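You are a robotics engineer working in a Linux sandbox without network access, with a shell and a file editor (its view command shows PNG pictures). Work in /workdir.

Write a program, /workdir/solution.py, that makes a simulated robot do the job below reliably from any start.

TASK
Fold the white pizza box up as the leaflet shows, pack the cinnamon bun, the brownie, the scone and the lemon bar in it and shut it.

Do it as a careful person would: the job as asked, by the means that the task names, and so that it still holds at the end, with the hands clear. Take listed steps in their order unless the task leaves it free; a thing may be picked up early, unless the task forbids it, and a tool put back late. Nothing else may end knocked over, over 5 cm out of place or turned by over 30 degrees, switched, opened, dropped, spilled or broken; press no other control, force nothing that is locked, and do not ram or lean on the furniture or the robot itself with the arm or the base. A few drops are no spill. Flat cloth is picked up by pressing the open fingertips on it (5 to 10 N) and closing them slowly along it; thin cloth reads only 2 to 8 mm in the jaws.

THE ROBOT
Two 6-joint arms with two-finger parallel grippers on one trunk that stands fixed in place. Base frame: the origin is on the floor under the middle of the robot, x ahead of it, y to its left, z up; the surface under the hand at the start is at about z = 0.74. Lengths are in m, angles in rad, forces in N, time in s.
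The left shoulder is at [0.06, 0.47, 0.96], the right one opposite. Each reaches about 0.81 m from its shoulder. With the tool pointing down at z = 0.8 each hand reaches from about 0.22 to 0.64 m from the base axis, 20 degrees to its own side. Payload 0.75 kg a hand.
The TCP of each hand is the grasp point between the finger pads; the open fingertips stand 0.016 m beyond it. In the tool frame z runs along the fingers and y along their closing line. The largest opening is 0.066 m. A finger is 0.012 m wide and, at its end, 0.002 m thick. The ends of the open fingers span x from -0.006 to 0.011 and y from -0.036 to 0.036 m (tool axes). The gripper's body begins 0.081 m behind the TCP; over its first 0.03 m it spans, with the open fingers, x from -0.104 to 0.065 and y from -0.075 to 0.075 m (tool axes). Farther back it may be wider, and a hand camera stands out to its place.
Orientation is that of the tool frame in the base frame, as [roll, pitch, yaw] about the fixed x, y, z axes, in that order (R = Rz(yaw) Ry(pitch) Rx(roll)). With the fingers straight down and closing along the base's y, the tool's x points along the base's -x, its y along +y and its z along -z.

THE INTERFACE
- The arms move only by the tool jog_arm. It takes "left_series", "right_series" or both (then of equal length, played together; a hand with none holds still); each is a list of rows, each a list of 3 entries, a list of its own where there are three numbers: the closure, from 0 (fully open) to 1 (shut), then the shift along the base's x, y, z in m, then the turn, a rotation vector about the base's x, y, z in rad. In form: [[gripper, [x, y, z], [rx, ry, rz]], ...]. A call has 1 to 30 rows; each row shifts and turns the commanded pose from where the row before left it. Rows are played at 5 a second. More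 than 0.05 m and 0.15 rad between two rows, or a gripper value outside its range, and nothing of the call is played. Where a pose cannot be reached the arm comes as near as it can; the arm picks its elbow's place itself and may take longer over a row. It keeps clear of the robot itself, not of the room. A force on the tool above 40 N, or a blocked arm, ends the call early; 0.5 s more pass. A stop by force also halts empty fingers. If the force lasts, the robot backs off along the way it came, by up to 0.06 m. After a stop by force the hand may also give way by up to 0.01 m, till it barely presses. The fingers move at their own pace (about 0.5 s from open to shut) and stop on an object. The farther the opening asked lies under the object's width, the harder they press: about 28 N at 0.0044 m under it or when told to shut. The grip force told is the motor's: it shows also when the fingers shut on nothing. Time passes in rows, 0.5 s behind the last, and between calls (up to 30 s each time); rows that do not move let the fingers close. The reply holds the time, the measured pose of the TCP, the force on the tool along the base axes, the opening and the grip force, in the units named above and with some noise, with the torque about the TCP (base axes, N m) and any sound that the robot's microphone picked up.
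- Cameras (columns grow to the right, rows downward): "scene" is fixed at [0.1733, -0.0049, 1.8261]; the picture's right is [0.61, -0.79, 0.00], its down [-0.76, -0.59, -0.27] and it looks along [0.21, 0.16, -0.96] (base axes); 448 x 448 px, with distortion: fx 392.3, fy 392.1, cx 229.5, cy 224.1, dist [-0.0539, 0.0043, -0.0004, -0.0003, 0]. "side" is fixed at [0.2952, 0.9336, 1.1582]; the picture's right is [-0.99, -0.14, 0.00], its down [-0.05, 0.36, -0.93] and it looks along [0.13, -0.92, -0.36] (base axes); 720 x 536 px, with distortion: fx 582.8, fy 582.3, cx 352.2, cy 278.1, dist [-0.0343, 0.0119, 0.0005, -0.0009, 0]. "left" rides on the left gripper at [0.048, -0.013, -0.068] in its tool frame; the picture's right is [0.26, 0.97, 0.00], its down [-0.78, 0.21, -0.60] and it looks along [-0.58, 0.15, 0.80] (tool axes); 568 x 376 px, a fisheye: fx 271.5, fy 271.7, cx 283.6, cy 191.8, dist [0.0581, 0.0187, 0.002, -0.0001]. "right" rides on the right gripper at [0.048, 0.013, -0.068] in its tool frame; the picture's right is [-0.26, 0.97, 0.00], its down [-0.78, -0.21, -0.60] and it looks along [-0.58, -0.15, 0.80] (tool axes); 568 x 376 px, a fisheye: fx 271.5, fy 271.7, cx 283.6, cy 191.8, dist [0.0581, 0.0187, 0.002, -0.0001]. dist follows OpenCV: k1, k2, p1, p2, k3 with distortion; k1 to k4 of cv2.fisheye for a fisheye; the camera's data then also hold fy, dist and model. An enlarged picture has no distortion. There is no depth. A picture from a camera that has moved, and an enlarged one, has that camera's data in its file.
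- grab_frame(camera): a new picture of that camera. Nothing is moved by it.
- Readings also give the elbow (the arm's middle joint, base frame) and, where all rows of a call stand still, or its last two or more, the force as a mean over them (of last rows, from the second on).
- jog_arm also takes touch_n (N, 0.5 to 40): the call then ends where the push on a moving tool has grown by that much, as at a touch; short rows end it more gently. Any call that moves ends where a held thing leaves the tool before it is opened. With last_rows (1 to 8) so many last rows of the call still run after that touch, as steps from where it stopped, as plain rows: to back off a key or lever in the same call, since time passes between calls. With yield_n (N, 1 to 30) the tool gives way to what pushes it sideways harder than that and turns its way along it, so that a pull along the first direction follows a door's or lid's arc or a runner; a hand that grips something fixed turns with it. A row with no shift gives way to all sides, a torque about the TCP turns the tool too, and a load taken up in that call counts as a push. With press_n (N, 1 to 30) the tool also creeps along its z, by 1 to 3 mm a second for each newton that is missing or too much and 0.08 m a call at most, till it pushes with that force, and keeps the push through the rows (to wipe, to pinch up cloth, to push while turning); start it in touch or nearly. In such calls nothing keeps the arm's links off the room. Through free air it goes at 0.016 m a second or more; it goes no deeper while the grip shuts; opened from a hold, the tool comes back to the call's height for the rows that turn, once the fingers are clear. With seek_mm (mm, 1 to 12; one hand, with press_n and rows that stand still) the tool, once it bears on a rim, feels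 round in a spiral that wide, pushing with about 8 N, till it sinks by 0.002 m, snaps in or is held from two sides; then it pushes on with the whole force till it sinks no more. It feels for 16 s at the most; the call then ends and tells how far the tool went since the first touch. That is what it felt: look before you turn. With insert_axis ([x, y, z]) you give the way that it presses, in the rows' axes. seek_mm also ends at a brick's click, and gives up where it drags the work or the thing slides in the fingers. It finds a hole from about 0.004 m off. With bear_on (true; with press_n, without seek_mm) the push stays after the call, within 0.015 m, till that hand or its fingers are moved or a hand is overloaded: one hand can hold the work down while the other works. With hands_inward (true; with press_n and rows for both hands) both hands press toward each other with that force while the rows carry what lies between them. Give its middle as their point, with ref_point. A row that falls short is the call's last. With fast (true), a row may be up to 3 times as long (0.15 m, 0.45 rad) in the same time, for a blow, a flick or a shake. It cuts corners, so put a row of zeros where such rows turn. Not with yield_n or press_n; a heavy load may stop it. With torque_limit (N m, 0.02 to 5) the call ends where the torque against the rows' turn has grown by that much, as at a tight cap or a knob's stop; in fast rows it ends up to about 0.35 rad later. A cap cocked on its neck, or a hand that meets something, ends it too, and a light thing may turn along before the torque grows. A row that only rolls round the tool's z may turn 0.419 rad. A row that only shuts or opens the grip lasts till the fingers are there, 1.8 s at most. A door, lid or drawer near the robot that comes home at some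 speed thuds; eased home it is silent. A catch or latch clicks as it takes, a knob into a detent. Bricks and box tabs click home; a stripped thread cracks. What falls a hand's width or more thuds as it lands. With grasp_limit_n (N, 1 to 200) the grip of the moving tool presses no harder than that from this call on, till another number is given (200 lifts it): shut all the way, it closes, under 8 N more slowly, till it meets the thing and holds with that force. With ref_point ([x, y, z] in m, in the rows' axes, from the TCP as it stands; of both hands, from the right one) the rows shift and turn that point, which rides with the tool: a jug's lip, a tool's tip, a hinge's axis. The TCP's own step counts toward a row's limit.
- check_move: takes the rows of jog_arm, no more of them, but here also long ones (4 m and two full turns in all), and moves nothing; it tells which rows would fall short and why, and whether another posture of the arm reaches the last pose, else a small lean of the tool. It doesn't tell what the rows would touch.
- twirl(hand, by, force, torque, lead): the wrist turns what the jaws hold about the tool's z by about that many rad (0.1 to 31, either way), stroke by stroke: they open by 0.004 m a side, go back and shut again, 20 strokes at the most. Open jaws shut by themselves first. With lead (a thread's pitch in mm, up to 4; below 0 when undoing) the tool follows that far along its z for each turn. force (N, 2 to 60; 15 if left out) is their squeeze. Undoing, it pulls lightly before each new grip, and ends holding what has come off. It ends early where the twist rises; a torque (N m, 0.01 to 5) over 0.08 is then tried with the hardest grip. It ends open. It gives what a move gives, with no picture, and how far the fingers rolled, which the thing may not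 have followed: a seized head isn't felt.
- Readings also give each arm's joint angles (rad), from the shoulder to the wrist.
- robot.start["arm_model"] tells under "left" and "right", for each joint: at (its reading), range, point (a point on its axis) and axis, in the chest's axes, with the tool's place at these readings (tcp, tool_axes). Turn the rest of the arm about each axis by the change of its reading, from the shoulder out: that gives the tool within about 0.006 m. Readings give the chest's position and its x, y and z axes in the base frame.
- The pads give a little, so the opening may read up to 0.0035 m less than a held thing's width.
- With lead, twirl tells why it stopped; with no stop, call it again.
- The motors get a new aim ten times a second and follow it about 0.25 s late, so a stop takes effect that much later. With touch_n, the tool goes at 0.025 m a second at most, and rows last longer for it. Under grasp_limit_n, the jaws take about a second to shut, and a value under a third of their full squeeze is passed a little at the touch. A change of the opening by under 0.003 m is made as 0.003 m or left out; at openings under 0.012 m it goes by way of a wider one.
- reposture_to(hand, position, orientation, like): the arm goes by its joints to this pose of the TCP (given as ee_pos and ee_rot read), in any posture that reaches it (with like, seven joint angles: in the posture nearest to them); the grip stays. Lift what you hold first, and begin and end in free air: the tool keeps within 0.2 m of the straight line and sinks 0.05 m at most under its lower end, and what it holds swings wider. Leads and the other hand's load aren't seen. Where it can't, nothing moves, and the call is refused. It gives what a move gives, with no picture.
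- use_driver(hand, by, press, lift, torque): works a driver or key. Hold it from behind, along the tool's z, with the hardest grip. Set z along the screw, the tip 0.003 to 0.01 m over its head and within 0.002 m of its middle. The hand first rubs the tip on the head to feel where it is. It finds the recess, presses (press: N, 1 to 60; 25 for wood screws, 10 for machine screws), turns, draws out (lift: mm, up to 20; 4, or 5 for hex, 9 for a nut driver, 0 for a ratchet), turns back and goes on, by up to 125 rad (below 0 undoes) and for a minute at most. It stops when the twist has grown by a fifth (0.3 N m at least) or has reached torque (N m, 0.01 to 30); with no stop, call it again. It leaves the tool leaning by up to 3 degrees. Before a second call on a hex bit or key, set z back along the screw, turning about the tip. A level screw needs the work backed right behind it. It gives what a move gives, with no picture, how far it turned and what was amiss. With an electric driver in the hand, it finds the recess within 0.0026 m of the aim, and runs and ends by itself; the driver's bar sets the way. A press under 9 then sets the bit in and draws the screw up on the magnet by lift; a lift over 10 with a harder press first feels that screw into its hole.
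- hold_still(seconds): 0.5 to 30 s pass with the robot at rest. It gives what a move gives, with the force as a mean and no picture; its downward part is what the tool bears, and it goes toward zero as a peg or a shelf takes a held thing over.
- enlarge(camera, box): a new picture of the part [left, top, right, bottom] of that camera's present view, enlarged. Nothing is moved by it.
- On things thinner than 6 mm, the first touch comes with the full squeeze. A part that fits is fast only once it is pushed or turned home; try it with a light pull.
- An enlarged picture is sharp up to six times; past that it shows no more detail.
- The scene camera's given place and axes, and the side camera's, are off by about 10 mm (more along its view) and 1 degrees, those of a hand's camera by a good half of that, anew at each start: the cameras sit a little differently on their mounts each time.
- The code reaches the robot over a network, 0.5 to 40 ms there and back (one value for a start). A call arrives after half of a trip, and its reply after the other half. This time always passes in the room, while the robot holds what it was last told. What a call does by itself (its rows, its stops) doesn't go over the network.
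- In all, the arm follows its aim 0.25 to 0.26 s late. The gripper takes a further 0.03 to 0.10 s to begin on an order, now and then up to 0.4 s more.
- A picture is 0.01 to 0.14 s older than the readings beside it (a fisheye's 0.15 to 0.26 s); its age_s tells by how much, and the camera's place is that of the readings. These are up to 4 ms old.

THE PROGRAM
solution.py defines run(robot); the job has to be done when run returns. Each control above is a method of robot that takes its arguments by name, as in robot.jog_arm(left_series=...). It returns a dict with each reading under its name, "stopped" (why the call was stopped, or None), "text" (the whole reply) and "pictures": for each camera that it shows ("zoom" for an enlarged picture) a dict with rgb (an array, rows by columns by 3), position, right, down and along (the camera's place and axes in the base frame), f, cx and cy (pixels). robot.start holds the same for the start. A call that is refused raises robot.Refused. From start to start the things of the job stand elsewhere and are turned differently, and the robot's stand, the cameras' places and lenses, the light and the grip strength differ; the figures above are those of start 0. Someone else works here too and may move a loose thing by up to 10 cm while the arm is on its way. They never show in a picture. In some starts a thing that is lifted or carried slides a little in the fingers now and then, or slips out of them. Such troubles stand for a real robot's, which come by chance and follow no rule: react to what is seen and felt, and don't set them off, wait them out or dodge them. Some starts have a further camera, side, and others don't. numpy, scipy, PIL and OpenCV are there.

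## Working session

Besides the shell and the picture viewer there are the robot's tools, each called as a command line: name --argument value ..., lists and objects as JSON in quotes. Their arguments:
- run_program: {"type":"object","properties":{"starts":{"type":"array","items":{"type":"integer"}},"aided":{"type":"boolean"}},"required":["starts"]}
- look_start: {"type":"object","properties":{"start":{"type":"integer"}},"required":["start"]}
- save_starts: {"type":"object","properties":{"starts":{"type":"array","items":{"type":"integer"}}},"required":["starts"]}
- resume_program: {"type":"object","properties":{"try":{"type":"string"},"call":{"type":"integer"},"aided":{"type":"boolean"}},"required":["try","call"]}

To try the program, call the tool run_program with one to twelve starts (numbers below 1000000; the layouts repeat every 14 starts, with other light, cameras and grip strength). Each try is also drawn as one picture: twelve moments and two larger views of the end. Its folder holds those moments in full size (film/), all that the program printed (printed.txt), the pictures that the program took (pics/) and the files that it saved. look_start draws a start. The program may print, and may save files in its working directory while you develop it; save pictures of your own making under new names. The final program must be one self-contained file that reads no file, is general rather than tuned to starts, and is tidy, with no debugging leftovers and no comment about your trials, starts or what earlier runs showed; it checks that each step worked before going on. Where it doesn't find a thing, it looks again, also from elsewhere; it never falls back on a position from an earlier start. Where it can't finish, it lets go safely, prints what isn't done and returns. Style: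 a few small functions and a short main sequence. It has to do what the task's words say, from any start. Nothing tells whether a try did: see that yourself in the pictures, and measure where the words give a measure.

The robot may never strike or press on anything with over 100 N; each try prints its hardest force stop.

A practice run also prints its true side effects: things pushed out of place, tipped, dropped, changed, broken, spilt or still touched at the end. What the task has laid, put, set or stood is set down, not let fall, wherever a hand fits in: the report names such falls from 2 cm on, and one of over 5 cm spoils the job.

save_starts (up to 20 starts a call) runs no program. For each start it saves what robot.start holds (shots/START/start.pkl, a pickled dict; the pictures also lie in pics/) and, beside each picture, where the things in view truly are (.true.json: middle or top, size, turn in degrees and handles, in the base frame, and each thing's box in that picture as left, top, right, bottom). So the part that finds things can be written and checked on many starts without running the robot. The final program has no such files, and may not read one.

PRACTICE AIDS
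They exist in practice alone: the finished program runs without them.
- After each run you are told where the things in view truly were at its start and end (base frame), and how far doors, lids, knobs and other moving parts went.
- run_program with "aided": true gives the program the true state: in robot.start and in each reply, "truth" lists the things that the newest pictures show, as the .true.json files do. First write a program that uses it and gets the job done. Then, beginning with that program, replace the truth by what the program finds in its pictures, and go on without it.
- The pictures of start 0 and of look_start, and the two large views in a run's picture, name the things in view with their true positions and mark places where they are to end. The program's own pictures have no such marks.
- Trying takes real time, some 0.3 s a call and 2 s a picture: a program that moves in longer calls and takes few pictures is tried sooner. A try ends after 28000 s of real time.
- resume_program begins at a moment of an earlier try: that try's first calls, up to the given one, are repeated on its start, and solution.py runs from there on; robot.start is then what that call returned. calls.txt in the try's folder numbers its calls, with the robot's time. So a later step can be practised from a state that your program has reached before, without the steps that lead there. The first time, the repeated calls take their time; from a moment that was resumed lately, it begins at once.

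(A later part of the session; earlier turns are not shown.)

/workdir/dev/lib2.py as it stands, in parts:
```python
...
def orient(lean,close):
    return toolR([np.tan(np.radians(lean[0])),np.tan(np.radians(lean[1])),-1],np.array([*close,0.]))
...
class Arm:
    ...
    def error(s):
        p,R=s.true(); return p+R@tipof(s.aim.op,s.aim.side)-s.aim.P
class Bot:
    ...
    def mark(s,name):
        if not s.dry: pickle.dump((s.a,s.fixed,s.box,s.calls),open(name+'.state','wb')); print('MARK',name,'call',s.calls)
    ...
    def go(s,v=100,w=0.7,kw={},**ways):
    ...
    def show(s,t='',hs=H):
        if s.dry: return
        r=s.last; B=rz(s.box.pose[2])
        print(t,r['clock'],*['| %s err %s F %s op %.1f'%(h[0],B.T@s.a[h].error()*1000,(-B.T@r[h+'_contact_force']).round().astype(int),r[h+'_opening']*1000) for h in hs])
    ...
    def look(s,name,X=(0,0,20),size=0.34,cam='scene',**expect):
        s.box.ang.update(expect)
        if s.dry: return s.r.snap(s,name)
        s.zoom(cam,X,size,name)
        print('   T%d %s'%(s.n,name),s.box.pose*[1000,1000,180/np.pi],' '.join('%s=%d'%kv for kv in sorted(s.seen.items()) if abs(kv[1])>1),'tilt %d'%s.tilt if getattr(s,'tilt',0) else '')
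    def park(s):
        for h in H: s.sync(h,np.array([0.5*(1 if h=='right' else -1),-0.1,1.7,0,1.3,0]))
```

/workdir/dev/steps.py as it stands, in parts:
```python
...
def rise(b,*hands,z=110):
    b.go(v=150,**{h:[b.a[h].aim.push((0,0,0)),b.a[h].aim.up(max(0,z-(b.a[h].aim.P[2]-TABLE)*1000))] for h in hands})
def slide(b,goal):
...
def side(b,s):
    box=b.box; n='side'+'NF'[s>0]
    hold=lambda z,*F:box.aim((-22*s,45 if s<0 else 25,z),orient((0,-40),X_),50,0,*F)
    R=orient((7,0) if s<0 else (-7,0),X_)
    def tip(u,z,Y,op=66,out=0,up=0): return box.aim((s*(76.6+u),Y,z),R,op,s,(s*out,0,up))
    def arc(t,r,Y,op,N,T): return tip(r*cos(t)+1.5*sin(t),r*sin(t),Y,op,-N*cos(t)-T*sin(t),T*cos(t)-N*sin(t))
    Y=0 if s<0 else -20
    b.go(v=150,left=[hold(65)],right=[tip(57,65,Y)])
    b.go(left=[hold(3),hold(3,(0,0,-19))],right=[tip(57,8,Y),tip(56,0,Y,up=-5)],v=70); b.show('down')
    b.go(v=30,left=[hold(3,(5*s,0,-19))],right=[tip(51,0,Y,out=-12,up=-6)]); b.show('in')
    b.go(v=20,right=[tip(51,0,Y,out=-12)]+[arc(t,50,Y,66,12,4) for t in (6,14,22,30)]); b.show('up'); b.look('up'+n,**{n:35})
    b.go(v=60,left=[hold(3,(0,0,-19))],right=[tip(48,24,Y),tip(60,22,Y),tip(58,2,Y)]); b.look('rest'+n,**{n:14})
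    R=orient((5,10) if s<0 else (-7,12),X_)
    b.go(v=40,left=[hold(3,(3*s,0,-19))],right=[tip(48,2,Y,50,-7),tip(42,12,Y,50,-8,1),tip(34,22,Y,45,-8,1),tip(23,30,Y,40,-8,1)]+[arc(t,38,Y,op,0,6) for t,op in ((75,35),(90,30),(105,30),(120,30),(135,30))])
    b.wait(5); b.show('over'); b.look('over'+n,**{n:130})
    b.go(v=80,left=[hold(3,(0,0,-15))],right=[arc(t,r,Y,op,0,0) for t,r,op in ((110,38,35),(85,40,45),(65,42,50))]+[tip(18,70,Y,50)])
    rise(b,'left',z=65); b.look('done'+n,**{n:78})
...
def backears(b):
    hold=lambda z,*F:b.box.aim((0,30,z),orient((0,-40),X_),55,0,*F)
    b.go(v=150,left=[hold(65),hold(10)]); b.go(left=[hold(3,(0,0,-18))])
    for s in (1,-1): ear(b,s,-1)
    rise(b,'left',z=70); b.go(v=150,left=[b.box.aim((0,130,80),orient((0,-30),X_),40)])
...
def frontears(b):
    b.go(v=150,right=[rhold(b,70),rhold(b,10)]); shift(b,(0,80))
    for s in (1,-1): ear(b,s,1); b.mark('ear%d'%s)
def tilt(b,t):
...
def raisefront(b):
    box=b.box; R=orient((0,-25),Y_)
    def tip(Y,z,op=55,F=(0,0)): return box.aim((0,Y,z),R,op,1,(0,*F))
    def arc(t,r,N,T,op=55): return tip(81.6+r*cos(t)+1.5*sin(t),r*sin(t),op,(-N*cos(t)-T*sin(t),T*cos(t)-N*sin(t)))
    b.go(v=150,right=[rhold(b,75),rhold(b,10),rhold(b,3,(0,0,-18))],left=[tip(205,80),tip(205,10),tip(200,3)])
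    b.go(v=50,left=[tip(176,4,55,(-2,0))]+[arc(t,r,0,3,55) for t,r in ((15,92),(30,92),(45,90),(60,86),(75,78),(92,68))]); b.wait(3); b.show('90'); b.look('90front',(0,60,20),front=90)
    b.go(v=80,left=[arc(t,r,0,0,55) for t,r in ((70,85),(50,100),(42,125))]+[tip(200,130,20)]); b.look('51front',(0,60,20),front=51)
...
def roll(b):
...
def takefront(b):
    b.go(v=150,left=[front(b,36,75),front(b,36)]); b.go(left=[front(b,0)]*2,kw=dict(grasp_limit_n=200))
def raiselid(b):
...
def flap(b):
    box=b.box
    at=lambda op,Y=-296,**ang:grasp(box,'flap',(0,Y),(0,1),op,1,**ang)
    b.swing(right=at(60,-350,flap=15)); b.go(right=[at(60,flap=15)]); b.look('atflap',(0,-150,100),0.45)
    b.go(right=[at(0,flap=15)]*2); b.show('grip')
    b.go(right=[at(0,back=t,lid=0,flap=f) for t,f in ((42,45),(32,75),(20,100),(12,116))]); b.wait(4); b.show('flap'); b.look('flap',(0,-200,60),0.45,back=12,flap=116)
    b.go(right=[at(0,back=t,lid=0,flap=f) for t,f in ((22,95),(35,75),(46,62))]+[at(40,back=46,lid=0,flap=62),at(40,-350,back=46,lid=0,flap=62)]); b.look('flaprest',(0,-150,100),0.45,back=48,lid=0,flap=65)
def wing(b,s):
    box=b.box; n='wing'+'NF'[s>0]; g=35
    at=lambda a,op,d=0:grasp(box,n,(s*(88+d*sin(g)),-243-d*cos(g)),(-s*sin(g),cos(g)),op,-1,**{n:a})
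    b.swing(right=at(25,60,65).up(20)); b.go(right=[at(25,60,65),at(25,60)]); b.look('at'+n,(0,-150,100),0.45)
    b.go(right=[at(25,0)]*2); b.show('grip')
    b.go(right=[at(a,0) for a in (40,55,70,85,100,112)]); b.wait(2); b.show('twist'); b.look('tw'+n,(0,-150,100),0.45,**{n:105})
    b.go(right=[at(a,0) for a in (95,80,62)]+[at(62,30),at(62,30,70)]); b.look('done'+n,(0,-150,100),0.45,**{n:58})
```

```bash
cd /workdir; cat dev/model.py dev/kin.py dev/cam.py dev/clear.py dev/dry.py tmp/d2.py dev/mont.py
```

```text
import numpy as np
from kin import *
TABLE=0.74
def _panels():
    def both(half): return half+[(-x,y) for x,y in half[::-1]]
    P={'floor':(None,(0,0),(0,0),both([(76.6,81.6),(76.6,-81.6)])),
       'front':('floor',(0,81.6),(0,1),both([(78.1,132.6),(78.1,81.6)])),
       'rim':('front',(0,132.6),(0,1),both([(73.9,139.4),(73.9,132.6)])),
       'inner':('rim',(0,139.4),(0,1),both([(24,187.2),(27,190.3),(57,190.3),(60,187.2),(70.8,187.2),(73.9,139.4)])),
       'back':('floor',(0,-81.6),(0,-1),both([(76.6,-81.6),(76.6,-132.4)])),
       'lid':('back',(0,-132.4),(0,-1),both([(72.4,-132.4),(72.4,-285)])),
       'flap':('lid',(0,-285),(0,-1),both([(66.8,-285),(55,-325.8)]))}
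    for s,n in ((-1,'N'),(1,'F')):
        def m(pts,t=1): return [(s*x,t*y) for x,y in pts][::s*t]
        P['side'+n]=('floor',(s*76.6,0),(s,0),m([(76.6,78.3),(127.7,78.3),(127.7,-78.3),(76.6,-78.3)]))
        for t,e in ((1,'f'),(-1,'b')):
            P['ear'+n+e]=('side'+n,(0,t*78.2),(0,t),m([(79.7,136.7),(115.5,136.7),(125.8,116.8),(125.8,78.2),(79.7,78.2)],t))
        P['wing'+n]=('lid',(s*72.2,0),(s,0),m([(72.2,-138.2),(80,-140),(88.5,-145.5),(96,-153.7),(105.5,-167.5),(114.8,-185.7),(114.8,-260.2),(72.2,-277)]))
    return P
PANELS=_panels()
def frames(ang):
    """each panel's (R,t): flat blank coordinates (mm) -> box frame"""
    T={}
    for n,(par,o,d,_) in PANELS.items():
        if par is None: T[n]=(np.eye(3),np.zeros(3)); continue
        o=np.array([*o,1.5]); R=rv(np.radians(ang.get(n,0))*np.array([d[1],-d[0],0.])); A,a=T[par]
        T[n]=(A@R,A@(o-R@o)+a)
    return T
def polys(ang,z=1.5):
    return {n:np.c_[PANELS[n][3],np.full(len(PANELS[n][3]),z)]@R.T+t for n,(R,t) in frames(ang).items()}
NAMES={'right side':'sideN','left side':'sideF','right front ear':'earNf','right back ear':'earNb','left front ear':'earFf','left back ear':'earFb','front wall':'front','wall top':'rim','inner wall':'inner','back wall':'back','lid':'lid','right lid wing':'wingN','left lid wing':'wingF','lid flap':'flap'}
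import numpy as np
from scipy.spatial.transform import Rotation as Rot
SH={'left':np.array([0.06,0.47,0.96]),'right':np.array([0.06,-0.47,0.96])}
SG={'left':np.array([-1,1,1,-1,1,-1.]),'right':np.ones(6)}
L1=np.hypot(0.05955,0.3); A1=np.arctan2(0.05955,0.3); L2=0.3; L3=0.1997
LO=np.array([-3.05,-1.815,0.035,-3.05,-1.83,-3.05]); HI=np.array([3.05,1.2217,3.1,3.05,2.199,3.05])
RT=np.array([[0,0,1],[0,1,0],[-1,0,0.]])
def rx(a): c,s=np.cos(a),np.sin(a); return np.array([[1,0,0],[0,c,-s],[0,s,c]])
def ry(a): c,s=np.cos(a),np.sin(a); return np.array([[c,0,s],[0,1,0],[-s,0,c]])
def rz(a): c,s=np.cos(a),np.sin(a); return np.array([[c,-s,0],[s,c,0],[0,0,1]])
def rv(v): return Rot.from_rotvec(v).as_matrix()
def lg(R): return Rot.from_matrix(R).as_rotvec()
def unit(v): v=np.asarray(v,float); return v/np.linalg.norm(v)
def joints(r,h): return np.array(r[h+'_joint angles'])[[0,1,3,4,5,6]]*SG[h]
def pose(r,h): return np.array(r[h+'_ee_pos']),Rot.from_euler('xyz',r[h+'_ee_rot']).as_matrix()
def chain(h,q):
    R0=rz(q[0]); e=SH[h]+R0@ry(q[1]+A1)@[0,0,L1]
    R2=R0@ry(q[1]+q[2]-np.pi/2); w=e+R2[:,0]*L2
    R3=R2@rx(q[3]); R4=R3@ry(q[4]); R=R4@rx(q[5])@RT
    p=w+R[:,2]*L3
    return p,R,np.array([SH[h],SH[h],e,w,w,w]),np.array([[0,0,1],R0[:,1],R0[:,1],R2[:,0],R3[:,1],R4[:,0]])
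def fk(h,q): return chain(h,q)[:2]
def jac(h,q):
    p,R,P,A=chain(h,q); return np.vstack([np.cross(A,p-P).T,A.T])
def ik(h,p,R,near=None):
    w=p-R[:,2]*L3-SH[h]; d=np.linalg.norm(w)
    if d>L1+L2-1e-6: return None
    q0=np.arctan2(w[1],w[0]); r=np.hypot(w[0],w[1])
    up=np.arctan2(r,w[2])-np.arccos((L1**2+d*d-L2**2)/(2*L1*d))
    q1=up-A1; q2=np.pi-np.arccos((L1**2+L2**2-d*d)/(2*L1*L2))+A1
    M=(rz(q0)@ry(q1+q2-np.pi/2)).T@R@RT.T
    q4=np.arccos(np.clip(M[0,0],-1,1)); q3=np.arctan2(M[1,0],-M[2,0]); q5=np.arctan2(M[0,1],M[0,2])
    return np.array([q0,q1,q2,q3,q4,q5])
def toolR(z,y):
    z=unit(z); y=unit(y-z*np.dot(y,z)); return np.c_[np.cross(y,z),y,z]
import numpy as np, cv2
def project(p, X):
    """world points -> pixels for a picture dict"""
    X=np.asarray(X,float)
    d=X-p['position']
    c=np.stack([d@p['right'],d@p['down'],d@p['along']],-1)
    return cam_project(p,c)
def cam_project(p,c):
    x,y,z=c[...,0],c[...,1],c[...,2]
    fy=p.get('fy',p['f']); m=p.get('model'); k=p.get('dist')
    if m=='fisheye':
        r=np.hypot(x,y)+1e-12; t=np.arctan2(r,z)
        td=t*(1+k[0]*t**2+k[1]*t**4+k[2]*t**6+k[3]*t**8)
        a,b=x/r*td,y/r*td
    else:
        a,b=x/z,y/z
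        if k is not None:
            r2=a*a+b*b; g=1+k[0]*r2+k[1]*r2**2+k[4]*r2**3
            a,b=a*g+2*k[2]*a*b+k[3]*(r2+2*a*a), b*g+k[2]*(r2+2*b*b)+2*k[3]*a*b
    return np.stack([p['cx']+p['f']*a,p['cy']+fy*b],-1)
def topview(p,z,x0,x1,y0,y1,res):
    xs=np.arange(x1,x0,-res); ys=np.arange(y1,y0,-res)
    X,Y=np.meshgrid(xs,ys,indexing='ij')
    uv=project(p,np.stack([X,Y,np.full_like(X,z)],-1)).astype('f4')
    return cv2.remap(np.ascontiguousarray(p['rgb']),uv[...,0],uv[...,1],cv2.INTER_CUBIC)
def cam_rays(p,uv):
    uv=np.asarray(uv,float); k=p.get('dist')
    a=(uv[...,0]-p['cx'])/p['f']; b=(uv[...,1]-p['cy'])/p.get('fy',p['f'])
    if p.get('model')=='fisheye':
        td=np.hypot(a,b)+1e-12; t=td.copy()
        for _ in range(20): t=td/(1+k[0]*t**2+k[1]*t**4+k[2]*t**6+k[3]*t**8)
        return np.stack([a/td*np.sin(t),b/td*np.sin(t),np.cos(t)],-1)
    x,y=a,b
    if k is not None:
        for _ in range(10):
            r2=x*x+y*y; g=1+k[0]*r2+k[1]*r2**2; x,y=a/g,b/g
    return np.stack([x,y,np.ones_like(x)],-1)
"""clearance checks and drawings (development only)"""
import numpy as np, cv2
from scipy.spatial import cKDTree
from model import *
def _box(x0,x1,y0,y1,z0,z1,st=0.006):
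    g=[np.linspace(a,b,max(2,int((b-a)/st)+2)) for a,b in ((x0,x1),(y0,y1),(z0,z1))]
    P=np.stack(np.meshgrid(*g,indexing='ij'),-1).reshape(-1,3)
    e=np.zeros(len(P),bool)
    for k in range(3): e|=(P[:,k]==g[k][0])|(P[:,k]==g[k][-1])
    return P[e]
BODY={'rail':_box(-.02,.03,-.075,.075,-.111,-.078),'house':_box(-.028,.028,-.03,.03,-.2,-.111),'d405':np.r_[_box(-.118,-.065,-.022,.022,-.155,-.098),_box(-.07,-.02,-.015,.015,-.14,-.11)]}
def _finger():
    P=[]
    zs=[-.078,-.055,-.035,.016]
    for z in np.linspace(-.078,.016,24):
        x0,x1,y0,y1=[np.interp(z,zs,v) for v in ([-.016,-.016,-.012,-.0015],[.03,.033,.026,.0095],[.007,.007,.005,0],[.028,.028,.023,.0015])]
        P+=[[x,y,z] for x in np.linspace(x0,x1,6) for y in (y0,y1)]+[[x,(y0+y1)/2,z] for x in (x0,x1)]
    return np.array(P)
FING=_finger()
def parts(h,p,R,op,q=None):
    s=0.013*(1 if h=='right' else -1)
    D=dict(BODY,fish=_box(.03,.065,s-.014,s+.014,-.095,-.06))
    D['f+']=FING+[0,op/2,0]; D['f-']=(FING+[0,op/2,0])*[1,-1,1]
    D={k:v@R.T+p for k,v in D.items()}
    if q is not None:
        _,_,P,_=chain(h,q); e,w=P[2],P[3]; a=unit(w-e); u=unit(np.cross(a,[0.1,0.2,1])); v=np.cross(a,u)
        D['fore']=np.array([e+t*(w-e)+0.033*(np.cos(k)*u+np.sin(k)*v) for t in np.linspace(0,1.08,30) for k in np.arange(12)*0.524])
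    return D
def handhand(A,B):
    best=(9,'')
    for a,P in A.items():
        t=cKDTree(P)
        for b,Q in B.items(): best=min(best,(t.query(Q)[0].min(),a+'/'+b))
    return best
def static(A):
    best=(9,'')
    for a,P in A.items():
        if a[0]=='f' and a[1] in '+-': d=9
        else: d=P[:,2].min()-TABLE
        best=min(best,(d,a+'/table'))
        dx,dz=P[:,0]-0.2,P[:,2]-0.833
        best=min(best,(np.where((dx<0)&(dz<0),np.maximum(dx,dz),np.hypot(np.maximum(dx,0),np.maximum(dz,0))).min(),a+'/platform'))
    return best
def tobox(P,fr): return (P-[fr[0],fr[1],TABLE])@rz(fr[2])*1000
def topanels(A,fr,ang,thr=8):
    out=[]
    for n,(R,t) in frames(ang).items():
        poly=np.array(PANELS[n][3],'f4')
        for a,P in A.items():
            L=(tobox(P,fr)-t)@R; dz=np.abs(L[:,2]-1.5)-1.5
            k=(dz<thr)&(L[:,:2]>poly.min(0)-thr).all(1)&(L[:,:2]<poly.max(0)+thr).all(1)
            if not k.any(): continue
            dp=np.array([-cv2.pointPolygonTest(poly,(float(x),float(y)),True) for x,y in L[k,:2]])
            d=np.hypot(np.maximum(dp,0),np.maximum(dz[k],0)).min()
            if d<thr: out.append((round(d),a+'/'+n))
    return sorted(out)
def draw(hands,fr,ang,title='',k=0.8,size=(400,300)):
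    ims=[]
    for ax,org in (((1,0),(0.58,0.5)),((1,2),(0.58,0.92)),((0,2),(0.5,0.92))):
        im=np.full((size[1],size[0],3),255,'u1')
        sg=np.array([1,1 if ax[1]==0 else -1])
        f=lambda P:(P[:,ax]*sg*k+np.array(org)*size).astype('i4')
        for h,A in hands.items():
            for P in A.values(): cv2.polylines(im,[cv2.convexHull(f(tobox(P,fr)))],True,(200,60,0) if h=='left' else (0,0,200))
        for P in polys(ang).values(): cv2.polylines(im,[f(P)],True,(0,130,0))
        cv2.rectangle(im,(0,0),size,(0,0,0)); ims.append(im)
    cv2.putText(ims[0],title,(3,14),0,0.45,(0,0,0))
    return np.hstack(ims)
import sys; sys.path.append('/workdir/dev')
from lib2 import *
import clear as C
class Dry:
    dry=True
    def __init__(s):
        s.start=pickle.load(open('/workdir/shots/1/start.pkl','rb')); s.st=dict(s.start,text='',stopped=None); s.ims=[]; s.worst={}; s.rows=0; s.q={}
    def hands(s,b): return {h:C.parts(h,*a.true(a.des),a.aim.op,a.des+a.off) for h,a in b.a.items()}
    def see(s,b):
        s.rows+=1; A=s.hands(b); w=s.worst
        for h,a in b.a.items():
            w[h[0]]=min(w.get(h[0],(9,'')),C.static(A[h])); s.st[h+'_joint angles']=np.insert(a.des*SG[h],2,0); s.q.setdefault(h,[]).append(a.des)
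        if s.rows%2==0 and np.linalg.norm(b.L.true(b.L.des)[0]-b.R.true(b.R.des)[0])<0.4: w['hh']=min(w.get('hh',(9,'')),C.handhand(A['left'],A['right']))
    def snap(s,b,name):
        A=s.hands(b); s.worst['hh']=min(s.worst.get('hh',(9,'')),C.handhand(A['left'],A['right']))
        Q={h:np.array(q) for h,q in s.q.items()}
        print('%-8s'%name,'%3.0fs'%(s.rows*0.2),' '.join('%d:%s'%(v[0]*1000,v[1]) for k,v in s.worst.items() if v[0]<0.03),'|',*['%s el%.2f p%.2f r%.1f..%.1f'%(h[0],q[:,2].min(),q[:,4].min(),q[:,5].min(),q[:,5].max()) for h,q in Q.items()],'|',*[h[0]+':'+','.join('%d:%s'%x for x in C.topanels(A[h],b.box.pose,b.box.ang)) for h in H])
        s.worst={}; s.q={}; s.ims.append((name,C.draw(A,b.box.pose,b.box.ang,name)))
    def jog_arm(s,**k): return s.st
    def hold_still(s,seconds): s.rows+=int(seconds*5); return s.st
    def reposture_to(s,hand,like,**k): s.st[hand+'_joint angles']=like; return s.st
    def save(s,names):
        ims=[im for n,im in s.ims if n in names]
        if ims: cv2.imwrite('/workdir/tmp/m.png',np.vstack(ims))
import sys; sys.path.append('/workdir/dev')
from dry import *
from steps import *
r=Dry(); b=Bot(r,'/workdir/runs/036_start1/rolled.state')
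if sys.argv[1]!='-': b.box.pose=np.array(eval(sys.argv[1]))*[1,1,np.pi/180]
for h,a in b.a.items(): r.st[h+'_joint angles']=np.insert(a.des*SG[h],2,0)
try:
    rise(b,'right',z=80); takefront(b); raiselid(b); wing(b,1); wing(b,-1); flap(b)
finally: r.save(sys.argv[2:])
import sys,glob,cv2,numpy as np
fs=sorted(glob.glob(sys.argv[1]+'/z*.png')); cols=int(sys.argv[2]); w=int(sys.argv[3])
if len(sys.argv)>4: fs=[fs[i] for i in eval(sys.argv[4]) if i<len(fs)]
ims=[]
for f in fs:
    im=cv2.imread(f); k=min(w/im.shape[1],w*0.75/im.shape[0]); im=cv2.resize(im,None,fx=k,fy=k,interpolation=cv2.INTER_AREA)
    c=np.zeros((int(w*0.75)+1,w+1,3),'u1'); c[:im.shape[0],:im.shape[1]]=im
    cv2.putText(c,f.split('/')[-1][1:-4],(3,14),0,0.5,(0,0,255),1); ims.append(c)
ims+=[ims[0]*0]*(-len(ims)%cols)
cv2.imwrite('/workdir/tmp/m.png',np.vstack([np.hstack(ims[i:i+cols]) for i in range(0,len(ims),cols)]))
```

```bash
cd /workdir; cat > solution.py <<'E'
import sys; sys.path.append('/workdir/dev')
from steps import *
def run(robot):
    b=Bot(robot,'/workdir/runs/036_start1/rolled.state')
    rise(b,'right',z=80); takefront(b); raiselid(b); b.mark('lid')
    wing(b,1); b.mark('wingF'); wing(b,-1); b.mark('wingN'); flap(b); b.mark('flap')
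E
```

```text
(no output)
```

resume_program --try "036_start1" --call 138 --aided true

```text
start 1: the program crashed; ended at 249 s after 13 calls; force stops 0; side effects: bun box front is still touched; bun box inner is still touched; picture: runs/037_start1/film.png
truly, at the start (base frame, m): white pizza box middle [0.39, 0.006, 0.741], turned 180.0 degrees; cinnamon bun middle [0.442, 0.301, 0.762], turned 17.0 degrees; white pizza box inside top [0.39, 0.004, 0.743], turned 180.0 degrees; brownie middle [0.356, 0.277, 0.761], turned 23.0 degrees; scone middle [0.328, 0.365, 0.763], turned 37.0 degrees; lemon bar middle [0.414, 0.39, 0.76], turned 102.0 degrees; white pizza box right side middle [0.287, 0.006, 0.741], turned to -0.0 degrees (shut 90.0, open 0.0); white pizza box right back ear middle [0.287, -0.101, 0.741], turned to 0.0 degrees (shut 90.0, open 0.0); white pizza box right front ear middle [0.288, 0.114, 0.741], turned to -0.0 degrees (shut 90.0, open 0.0); white pizza box back wall middle [0.389, -0.101, 0.741], turned to -0.0 degrees (shut 90.0, open 0.0); white pizza box front wall middle [0.39, 0.113, 0.741], turned to -0.0 degrees (shut 90.0, open 0.0); white pizza box wall top middle [0.39, 0.142, 0.741], turned to -0.0 degrees (shut 90.0, open 0.0); white pizza box right lid wing middle [0.298, -0.206, 0.741], turned to 0.0 degrees (shut 90.0, open 0.0); white pizza box left side middle [0.492, 0.006, 0.741], turned to -0.0 degrees (shut 90.0, open 0.0); white pizza box inner wall middle [0.39, 0.171, 0.741], turned to 0.0 degrees (shut 90.0, open 0.0); white pizza box lid middle [0.389, -0.203, 0.741], turned to 0.0 degrees (shut 90.0, open 0.0)
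truly, at the end (base frame, m): white pizza box middle [0.418, -0.056, 0.742], turned 176.0 degrees; cinnamon bun middle [0.442, 0.301, 0.762], turned 17.0 degrees; white pizza box inside top [0.418, -0.058, 0.743], turned 176.0 degrees; brownie middle [0.356, 0.277, 0.761], turned 23.0 degrees; scone middle [0.328, 0.365, 0.763], turned 37.0 degrees; lemon bar middle [0.414, 0.39, 0.76], turned 102.0 degrees; white pizza box inner wall middle [0.424, 0.019, 0.768], turned to 99.3 degrees (shut 90.0, open 0.0); white pizza box front wall middle [0.425, 0.025, 0.767], turned to 90.0 degrees (shut 90.0, open 0.0); white pizza box right front ear middle [0.377, 0.026, 0.768], turned to 89.6 degrees (shut 90.0, open 0.0); white pizza box wall top middle [0.424, 0.022, 0.793], turned to 81.2 degrees (shut 90.0, open 0.0); white pizza box left front ear middle [0.472, 0.019, 0.768], turned to 89.6 degrees (shut 90.0, open 0.0); white pizza box right side middle [0.342, -0.05, 0.767], turned to 88.8 degrees (shut 90.0, open 0.0); white pizza box left side middle [0.495, -0.062, 0.767], turned to 88.9 degrees (shut 90.0, open 0.0); white pizza box right back ear middle [0.362, -0.14, 0.768], turned to 71.3 degrees (shut 90.0, open 0.0); white pizza box lid flap middle [0.397, -0.34, 0.826], turned to 1.3 degrees (shut 90.0, open 0.0); white pizza box left back ear middle [0.461, -0.145, 0.768], turned to 74.5 degrees (shut 90.0, open 0.0)
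truly, parts that move: white pizza box right side turns from 90 (shut) to 0 (open) degrees: -0 at the start, -0 to 90.1 on the way, 88.8 at the end; white pizza box right back ear turns from 90 (shut) to 0 (open) degrees: 0 at the start, 0 to 71.3 on the way, 71.3 at the end; white pizza box right front ear turns from 90 (shut) to 0 (open) degrees: -0 at the start, -0 to 89.9 on the way, 89.6 at the end; white pizza box back wall turns from 90 (shut) to 0 (open) degrees: -0 at the start, -1.8 to 3.4 on the way, -0.5 at the end; white pizza box front wall turns from 90 (shut) to 0 (open) degrees: -0 at the start, -0 to 90 on the way, 90 at the end; white pizza box wall top turns from 90 (shut) to 0 (open) degrees: -0 at the start, -0 to 97 on the way, 81.2 at the end; white pizza box right lid wing turns from 90 (shut) to 0 (open) degrees: 0 at the start, 0 to 0 on the way, 0 at the end; white pizza box left side turns from 90 (shut) to 0 (open) degrees: -0 at the start, -0 to 90 on the way, 88.9 at the end
under 236.9 | l err [ 4.9 12.4 -2.1] F [-3 -2 -1] op 8.3 | r err [  8.3 -12.1   2.9] F [-3 10  3] op 0.0
   T1 under [412.5 -59.1  -4.6] earNf=89 front=89 inner=99 rim=80 sideF=88 sideN=88 tilt 7
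up 245.3 | l err [ 2.3  3.1 -1. ] F [ 3 -4 -6] op 8.3 | r err [2.1 2.  4.5] F [4 3 0] op 0.0
   T2 lidup [418.4 -55.8  -4.2] earFb=74 earNb=71 earNf=89 front=90 inner=99 lid=29 rim=81 sideF=88 sideN=88 
   T3 lidrest [418.5 -56.   -4.3] earFb=74 earNb=71 earNf=89 flap=1 front=90 inner=99 rim=81 sideF=88 sideN=88 
MARK lid call 151
Traceback (most recent call last):
  File "solution.py", line 6, in run
    wing(b,1); b.mark('wingF'); wing(b,-1); b.mark('wingN'); flap(b); b.mark('flap')
    ~~~~^^^^^
  File "/workdir/dev/steps.py", line 127, in wing
    b.swing(right=at(25,60,65).up(20)); b.go(right=[at(25,60,65),at(25,60)]); b.look('at'+n,(0,-150,100),0.45)
    ~~~~~~~^^^^^^^^^^^^^^^^^^^^^^^^^^^
  File "/workdir/dev/lib2.py", line 96, in swing
    Q={h:(s.a[h].des,s.a[h].solve(a)) for h,a in to.items()}
                     ~~~~~~~~~~~~^^^
  File "/workdir/dev/lib2.py", line 44, in solve
    if q is None or (q-s.off<LO).any() or (q-s.off>HI).any() or q[2]-s.off[2]<0.42: raise Unreachable('%s hand, %s %s'%(s.h,a.P*1000,q if q is None else q.round(2).tolist()))
                                                                                    ^^^^^^^^^^^^^^^^^^^^^^^^^^^^^^^^^^^^^^^^^^^^^^^^^^^^^^^^^^^^^^^^^^^^^^^^^^^^^^^^^^^^^^^^^^
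lib2.Unreachable: right hand, [ 516.4 -360.2  784.9] [-0.14, 1.24, 0.92, 0.98, 1.92, 2.01]
```

```bash
cd /workdir; python3 dev/mont.py runs/037_start1 3 520
```

```text
(no output)
```

View /workdir/runs/037_start1/film.png

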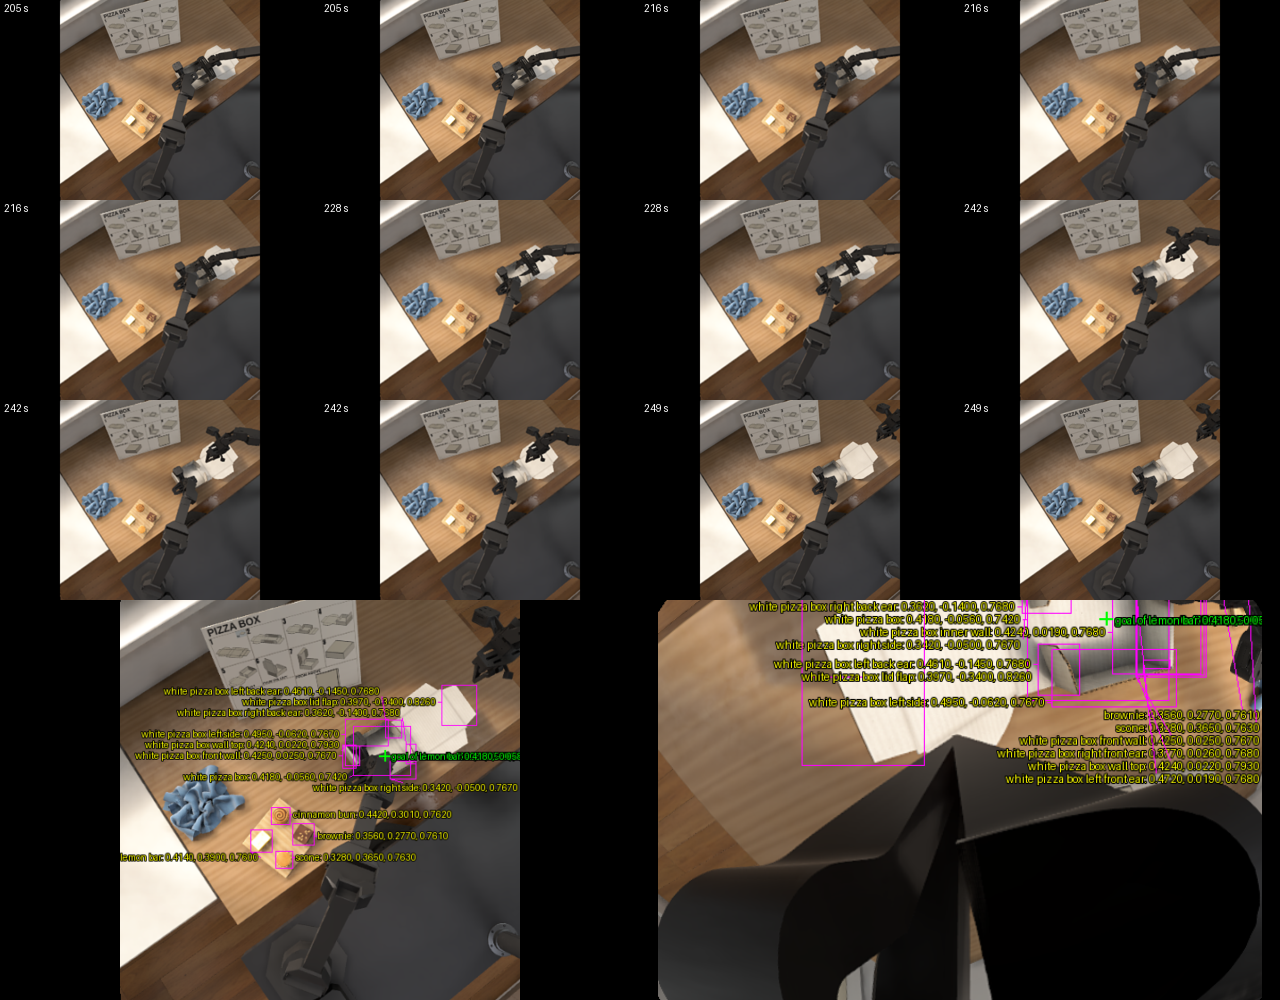

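View /workdir/tmp/m.png

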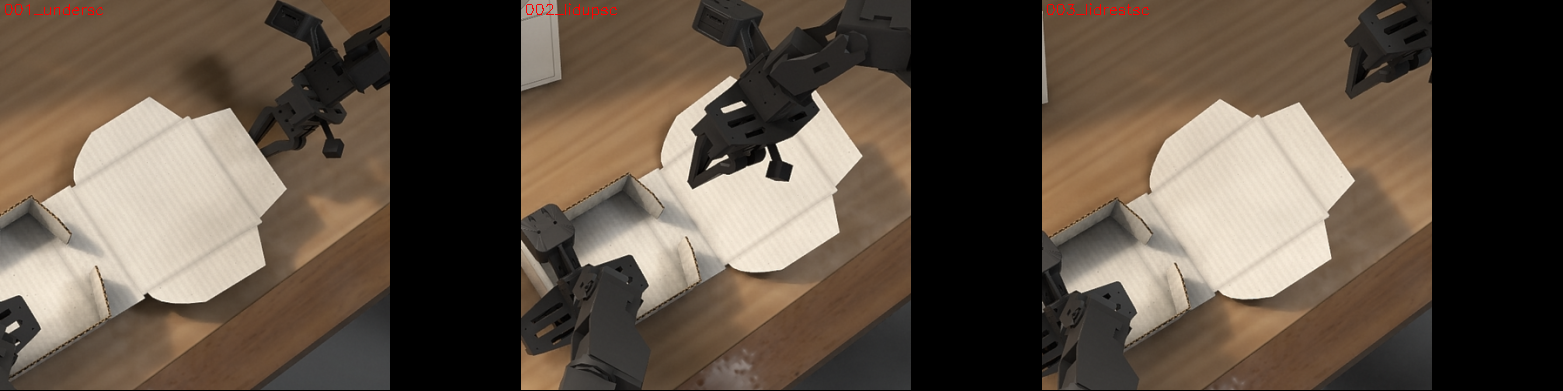

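```bash
cd /workdir; cat tmp/d1.py; for r in 024 025 028 034; do grep -h "T[0-9]" runs/${r}_start1/printed.txt | tail -n 4 | cut -c1-170; echo; done
```

```text
import sys; sys.path.append('/workdir/dev')
from dry import *
from steps import *
r=Dry(); b=Bot(r); b.park()
try:
    slide(b,np.array([0.395,float(sys.argv[1]),0])); side(b,-1); side(b,1); backears(b); frontears(b); rise(b,'right',z=75); tilt(b,1); raisefront(b); roll(b)
finally: r.save(sys.argv[2:])
   T12 AearFf [ 334.7 -156.2  -20.8] earFf=62 inner=1 front=-4 rim=1 sideF=88 sideN=77 earFb=87 earNb=86 tilt 1
   T13 BearFf [ 303.3 -150.1  -30.1] earFf=32 front=-1 sideF=77 sideN=77 earFb=87 earNb=86 
   T14 pinearFf [ 299.  -148.8  -31.5] sideF=82 earFf=32 earFb=87 sideN=77 earNb=86 
   T15 doneearFf [ 299.1 -148.8  -31.5] earFf=32 sideF=77 earFb=87 sideN=77 earNb=86 

   T10 upfront [406.7 -88.6  -3.9] earNb=70 sideN=77 earNf=86 earFb=74 sideF=76 earFf=86 
   T11 restfront [406.7 -88.7  -3.9] earNb=70 sideN=77 earFb=74 sideF=76 earFf=86 earNf=86 
   T12 90front [406.7 -89.5  -3.9] earNb=70 sideN=77 earNf=86 earFf=86 earFb=74 sideF=76 
   T13 51front [406.7 -89.7  -3.9] earNb=70 sideN=77 earFb=74 sideF=76 earNf=86 earFf=86 

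   T1 tiltfront [406.9 -71.8  -3.7] rim=2 front=28 sideN=85 earNb=70 earNf=85 earFf=85 back=-2 sideF=76 earFb=74 tilt 30
   T2 restfront [407.8 -78.3  -6.1] sideN=79 earNb=70 rim=1 earNf=85 earFf=85 front=11 sideF=76 earFb=74 
   T3 90front [408.  -78.1  -6. ] inner=4 rim=5 front=91 earNb=70 earFb=74 sideN=78 earFf=92 earNf=93 sideF=76 
   T4 51front [407.9 -78.1  -6. ] earNb=70 earFb=74 sideN=78 sideF=76 inner=1 earNf=86 earFf=86 front=48 rim=1 

   T4 down [408.1 -78.   -6. ] earFb=74 earFf=89 earNb=70 earNf=89 front=88 inner=48 rim=96 sideF=90 sideN=90 
   T5 down [408.1 -78.1  -6. ] earFb=74 earFf=89 earNb=70 earNf=89 front=88 inner=58 rim=97 sideF=90 sideN=90 
   T6 pinch [408.  -78.3  -6. ] earFb=74 earFf=89 earNb=70 earNf=89 front=88 inner=66 rim=94 sideF=89 sideN=89 
   T7 rolled [408.1 -78.3  -6. ] earFb=74 earFf=85 earNb=70 earNf=86 front=53 inner=34 rim=53 sideF=77 sideN=79 
```

```bash
cd /workdir; cat > solution.py <<'E'
import sys; sys.path.append('/workdir/dev')
from steps import *
def run(robot):
    b=Bot(robot); b.park()
    slide(b,np.array([0.395,-0.155,0])); b.mark('slid')
    side(b,-1); side(b,1); b.mark('sides'); backears(b); b.mark('backears'); frontears(b); rise(b,'right',z=75); tilt(b,1); raisefront(b); b.mark('front'); roll(b); b.mark('rolled')
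    takefront(b); raiselid(b); b.mark('lid')
    wing(b,1); b.mark('wingF'); wing(b,-1); b.mark('wingN'); flap(b); b.mark('flap')
E
```

```text
(no output)
```

run_program --starts '[1]' --aided true

```text
start 1: the program crashed; ended at 263 s after 154 calls; force stops 4, the hardest at 43 N; side effects: bun box inner is still touched; picture: runs/038_start1/film.png
truly, at the start (base frame, m): white pizza box middle [0.39, 0.006, 0.741], turned 180.0 degrees; cinnamon bun middle [0.442, 0.301, 0.762], turned 17.0 degrees; white pizza box inside top [0.39, 0.004, 0.743], turned 180.0 degrees; brownie middle [0.356, 0.277, 0.761], turned 23.0 degrees; scone middle [0.328, 0.365, 0.763], turned 37.0 degrees; lemon bar middle [0.414, 0.39, 0.76], turned 102.0 degrees; white pizza box right side middle [0.287, 0.006, 0.741], turned to -0.0 degrees (shut 90.0, open 0.0); white pizza box right back ear middle [0.287, -0.101, 0.741], turned to 0.0 degrees (shut 90.0, open 0.0); white pizza box right front ear middle [0.288, 0.114, 0.741], turned to -0.0 degrees (shut 90.0, open 0.0); white pizza box back wall middle [0.389, -0.101, 0.741], turned to -0.0 degrees (shut 90.0, open 0.0); white pizza box front wall middle [0.39, 0.113, 0.741], turned to -0.0 degrees (shut 90.0, open 0.0); white pizza box wall top middle [0.39, 0.142, 0.741], turned to -0.0 degrees (shut 90.0, open 0.0); white pizza box right lid wing middle [0.298, -0.206, 0.741], turned to 0.0 degrees (shut 90.0, open 0.0); white pizza box left side middle [0.492, 0.006, 0.741], turned to -0.0 degrees (shut 90.0, open 0.0); white pizza box inner wall middle [0.39, 0.171, 0.741], turned to 0.0 degrees (shut 90.0, open 0.0); white pizza box lid middle [0.389, -0.203, 0.741], turned to 0.0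 degrees (shut 90.0, open 0.0)
truly, at the end (base frame, m): white pizza box middle [0.407, -0.082, 0.741], turned 172.0 degrees; cinnamon bun middle [0.442, 0.301, 0.762], turned 17.0 degrees; white pizza box inside top [0.406, -0.084, 0.743], turned 172.0 degrees; brownie middle [0.356, 0.277, 0.761], turned 23.0 degrees; scone middle [0.328, 0.365, 0.763], turned 37.0 degrees; lemon bar middle [0.414, 0.39, 0.76], turned 102.0 degrees; white pizza box inner wall middle [0.415, -0.021, 0.795], turned to 6.2 degrees (shut 90.0, open 0.0); white pizza box wall top middle [0.419, 0.007, 0.792], turned to 92.2 degrees (shut 90.0, open 0.0); white pizza box front wall middle [0.419, 0.005, 0.766], turned to 76.2 degrees (shut 90.0, open 0.0); white pizza box right front ear middle [0.368, -0.003, 0.768], turned to 100.4 degrees (shut 90.0, open 0.0); white pizza box lid flap middle [0.363, -0.385, 0.742], turned to 0.2 degrees (shut 90.0, open 0.0); white pizza box right side middle [0.33, -0.071, 0.767], turned to 87.3 degrees (shut 90.0, open 0.0); white pizza box left lid wing middle [0.467, -0.305, 0.742], turned to 0.0 degrees (shut 90.0, open 0.0); white pizza box left front ear middle [0.523, 0.01, 0.746], turned to 8.6 degrees (shut 90.0, open 0.0); white pizza box lid middle [0.377, -0.289, 0.741], turned to -0.0 degrees (shut 90.0, open 0.0); white pizza box left side middle [0.508, -0.096, 0.742], turned to 0.5 degrees (shut 90.0, open 0.0)
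truly, parts that move: white pizza box right side turns from 90 (shut) to 0 (open) degrees: -0 at the start, -0 to 133.1 on the way, 87.3 at the end; white pizza box right back ear turns from 90 (shut) to 0 (open) degrees: 0 at the start, 0 to 149.1 on the way, 80.1 at the end; white pizza box right front ear turns from 90 (shut) to 0 (open) degrees: -0 at the start, -0 to 150.7 on the way, 100.4 at the end; white pizza box back wall turns from 90 (shut) to 0 (open) degrees: -0 at the start, -2 to 0.2 on the way, 0 at the end; white pizza box front wall turns from 90 (shut) to 0 (open) degrees: -0 at the start, -0 to 100 on the way, 76.2 at the end; white pizza box wall top turns from 90 (shut) to 0 (open) degrees: -0 at the start, -0 to 96.8 on the way, 92.2 at the end; white pizza box right lid wing turns from 90 (shut) to 0 (open) degrees: 0 at the start, 0 to 0 on the way, 0 at the end; white pizza box left side turns from 90 (shut) to 0 (open) degrees: -0 at the start, -0 to 13 on the way, 0.5 at the end
-3  0  4] op 0.0
   T39 under [405.  -80.   -8.1] earFf=8 earNf=99 front=71 inner=8 rim=96 sideN=89 
up 238.8 | l err [13.2 -8.3 35.1] F [  4  -4 -18] op 0.0 | r err [ 5.9  5.3 10.2] F [4 4 2] op 0.0
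   T40 lidup [406.  -81.7  -8.1] earFf=8 earNb=80 earNf=107 front=74 inner=8 rim=96 sideN=89 
   T41 lidrest [406.1 -81.6  -8.1] earFf=8 earNb=80 earNf=108 front=74 inner=8 rim=96 sideN=90 
MARK lid call 144
   T42 atwingF [406.1 -81.9  -8.2] earFf=8 earNf=109 front=75 inner=8 rim=95 sideN=90 
  >> 252.1 stopped in row 4 (right hand): the force on the tool passed its limit at 40 N (the readings are from after the stop); the commanded pose is now the me
grip 252.1 | l err [0. 0. 0.] F [ 3 -3 -4] op 0.0 | r err [0. 0. 0.] F [ 2  0 -3] op 49.9
twist 257.7 | l err [0.4 0.1 0.6] F [ 2 -2 -2] op 0.0 | r err [ 5.5 -0.3 13.4] F [  6   2 -24] op 0.0
   T43 twwingF [406.1 -81.9  -8.1] earFf=8 earNf=101 front=75 inner=6 rim=94 sideN=88 
   T44 donewingF [406.4 -81.9  -8.2] earFf=8 earNf=101 front=76 inner=6 rim=93 sideN=88 
MARK wingF call 153
  >> 263.3 stopped in row 7 (right hand): the force on the tool passed its limit at 43 N (the readings are from after the stop); the commanded pose is now the me
Traceback (most recent call last):
  File "solution.py", line 8, in run
    wing(b,1); b.mark('wingF'); wing(b,-1); b.mark('wingN'); flap(b); b.mark('flap')
                                ~~~~^^^^^^
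  File "/workdir/dev/steps.py", line 127, in wing
    b.swing(right=at(25,60,65).up(20)); b.go(right=[at(25,60,65),at(25,60)]); b.look('at'+n,(0,-150,100),0.45)
                                        ~~~~^^^^^^^^^^^^^^^^^^^^^^^^^^^^^^^^
  File "/workdir/dev/lib2.py", line 92, in go
    steps.append({h:(s.a[h].solve(a),a) for h,a in mid.items()})
                     ~~~~~~~~~~~~^^^
  File "/workdir/dev/lib2.py", line 44, in solve
    if q is None or (q-s.off<LO).any() or (q-s.off>HI).any() or q[2]-s.off[2]<0.42: raise Unreachable('%s hand, %s %s'%(s.h,a.P*1000,q if q is None else q.round(2).tolist()))
                                                                                    ^^^^^^^^^^^^^^^^^^^^^^^^^^^^^^^^^^^^^^^^^^^^^^^^^^^^^^^^^^^^^^^^^^^^^^^^^^^^^^^^^^^^^^^^^^
lib2.Unreachable: right hand, [ 245.2 -358.1  763.9] [-0.82, 1.27, 2.82, 1.72, 1.33, 0.96]
```

```bash
cd /workdir; head -n 26 runs/038_start1/printed.txt | cut -c1-150; python3 dev/mont.py runs/038_start1 3 450 "[1,2,3,5,6,7]"
```

```text
slid 13.2 | l err [-0.1 -1.3  2.1] F [0 0 3] op 49.9 | r err [1.3 1.4 1.8] F [0 0 3] op 49.9
   T1 slid [ 399.9 -140.7   -0.9]  
MARK slid call 7
down 18.4 | l err [-0.1  0.7 -0.9] F [ -4   5 -23] op 49.9 | r err [-3.2 -4.6 -0.1] F [  2   3 -13] op 66.0
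in 19.7 | l err [ 0.5  1.4 -0.4] F [ -4  -1 -23] op 49.9 | r err [ 2.  -3.3  0.2] F [ 15   8 -10] op 66.0
up 22.2 | l err [ 0.5  1.4 -0.4] F [ -5   0 -24] op 49.9 | r err [ 0.4 -4.  -1.9] F [12  2  3] op 66.0
   T2 upsideN [ 399.9 -140.3   -0.8] sideN=27 
   T3 restsideN [ 399.8 -139.9   -0.8] sideN=7 
over 33.7 | l err [ 1.7  5.  -0.9] F [ -7   3 -16] op 49.7 | r err [4.8 1.8 0.6] F [ 5  2 -4] op 30.7
   T4 oversideN [ 405.9 -137.5    0.9] sideN=133 
   T5 donesideN [ 406.5 -137.6    0.9] sideN=76 
down 41.0 | l err [-2.2  1.2 -1.6] F [ -1   3 -23] op 49.9 | r err [-0.  -3.4  1.1] F [  2   3 -11] op 65.5
in 42.1 | l err [-2.8  0.3 -0.5] F [  5  -2 -15] op 50.2 | r err [-0.6 -3.7  0.9] F [-20  -5  -3] op 66.0
up 44.6 | l err [-2.7  1.1 -1.9] F [  5   2 -13] op 50.4 | r err [ -4.3 -10.  -11.9] F [-18  -1   4] op 66.0
   T6 upsideF [ 398.1 -139.2   -2.1] sideF=13 sideN=76 
   T7 restsideF [ 397.5 -139.3   -2.3] sideN=76 
over 56.0 | l err [ 2.1  1.6 -0.4] F [  2   2 -13] op 50.2 | r err [-13.3   0.3  -9.1] F [-4 -3  2] op 30.4
   T8 oversideF [ 391.7 -140.2   -4.7] sideF=1 sideN=76 
   T9 donesideF [ 389.3 -138.9   -5. ] sideF=1 sideN=76 
MARK sides call 33
A 70.3 | r err [0.1 4.2 2.2] F [ 3  3 -2] op 25.0
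   T10 AearFb [ 389.4 -139.1   -5. ] sideF=1 sideN=76 
   T11 BearFb [ 389.2 -139.3   -5.1] sideF=1 sideN=76 
pinch 80.2 | r err [ 2.3 -1.   0. ] F [ 4  3 -1] op 26.5
   T12 pinearFb [ 389.6 -139.1   -5.1] sideF=1 sideN=76 
   T13 doneearFb [ 389.5 -139.1   -5.1] sideF=1 sideN=76 
```

```bash
cd /workdir; python3 - <<'E'
s=open('dev/steps.py').read()
old=s[s.index("    b.go(v=20,right=[tip(51,0,Y,out=-12)]"):s.index("    R=orient((5,10) if s<0")]
new='''    b.go(v=20,right=[tip(51,0,Y,out=-12)]+[arc(t,50,Y,66,12,5) for t in (6,14,22)]); b.show('up')
    lag=0 if b.dry else np.clip(-1000*b.R.error()[2],0,14)
    b.go(v=20,right=[arc(t,50,Y,66,12,5+lag*0.4) for t in (28,35)]); b.show('up'); b.look('up'+n,**{n:35})
    b.go(v=60,left=[hold(3,(0,0,-19))],right=[tip(46,28,Y),tip(62,26,Y),tip(60,2,Y)]); b.look('rest'+n,**{n:14})
'''
s=s.replace(old,new)
s+='''
def need(b,**rng):
    for n,(lo,hi) in rng.items():
        if not b.dry and not lo<=b.box.ang[n]<=hi: raise SystemExit('%s is %.0f'%(n,b.box.ang[n]))
def sides(b):
    for s in (-1,1):
        n='side'+'NF'[s>0]
        for k in range(3):
            side(b,s)
            if b.box.ang[n]>60: break
        need(b,**{n:(65,95)})
'''
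open('dev/steps.py','w').write(s)
E
cat > solution.py <<'E'
import sys; sys.path.append('/workdir/dev')
from steps import *
def run(robot):
    b=Bot(robot,'/workdir/runs/038_start1/slid.state')
    sides(b); b.mark('sides'); backears(b); b.mark('backears'); need(b,earNb=(80,95),earFb=(80,95))
    frontears(b); need(b,earNf=(80,95),earFf=(80,95)); rise(b,'right',z=75); tilt(b,1); raisefront(b); b.mark('front'); need(b,front=(40,60)); roll(b); b.mark('rolled'); need(b,front=(85,95))
    takefront(b); raiselid(b); b.mark('lid'); need(b,back=(30,70))
    wing(b,1); b.mark('wingF'); wing(b,-1); b.mark('wingN'); flap(b); b.mark('flap')
E
```

```text
(no output)
```

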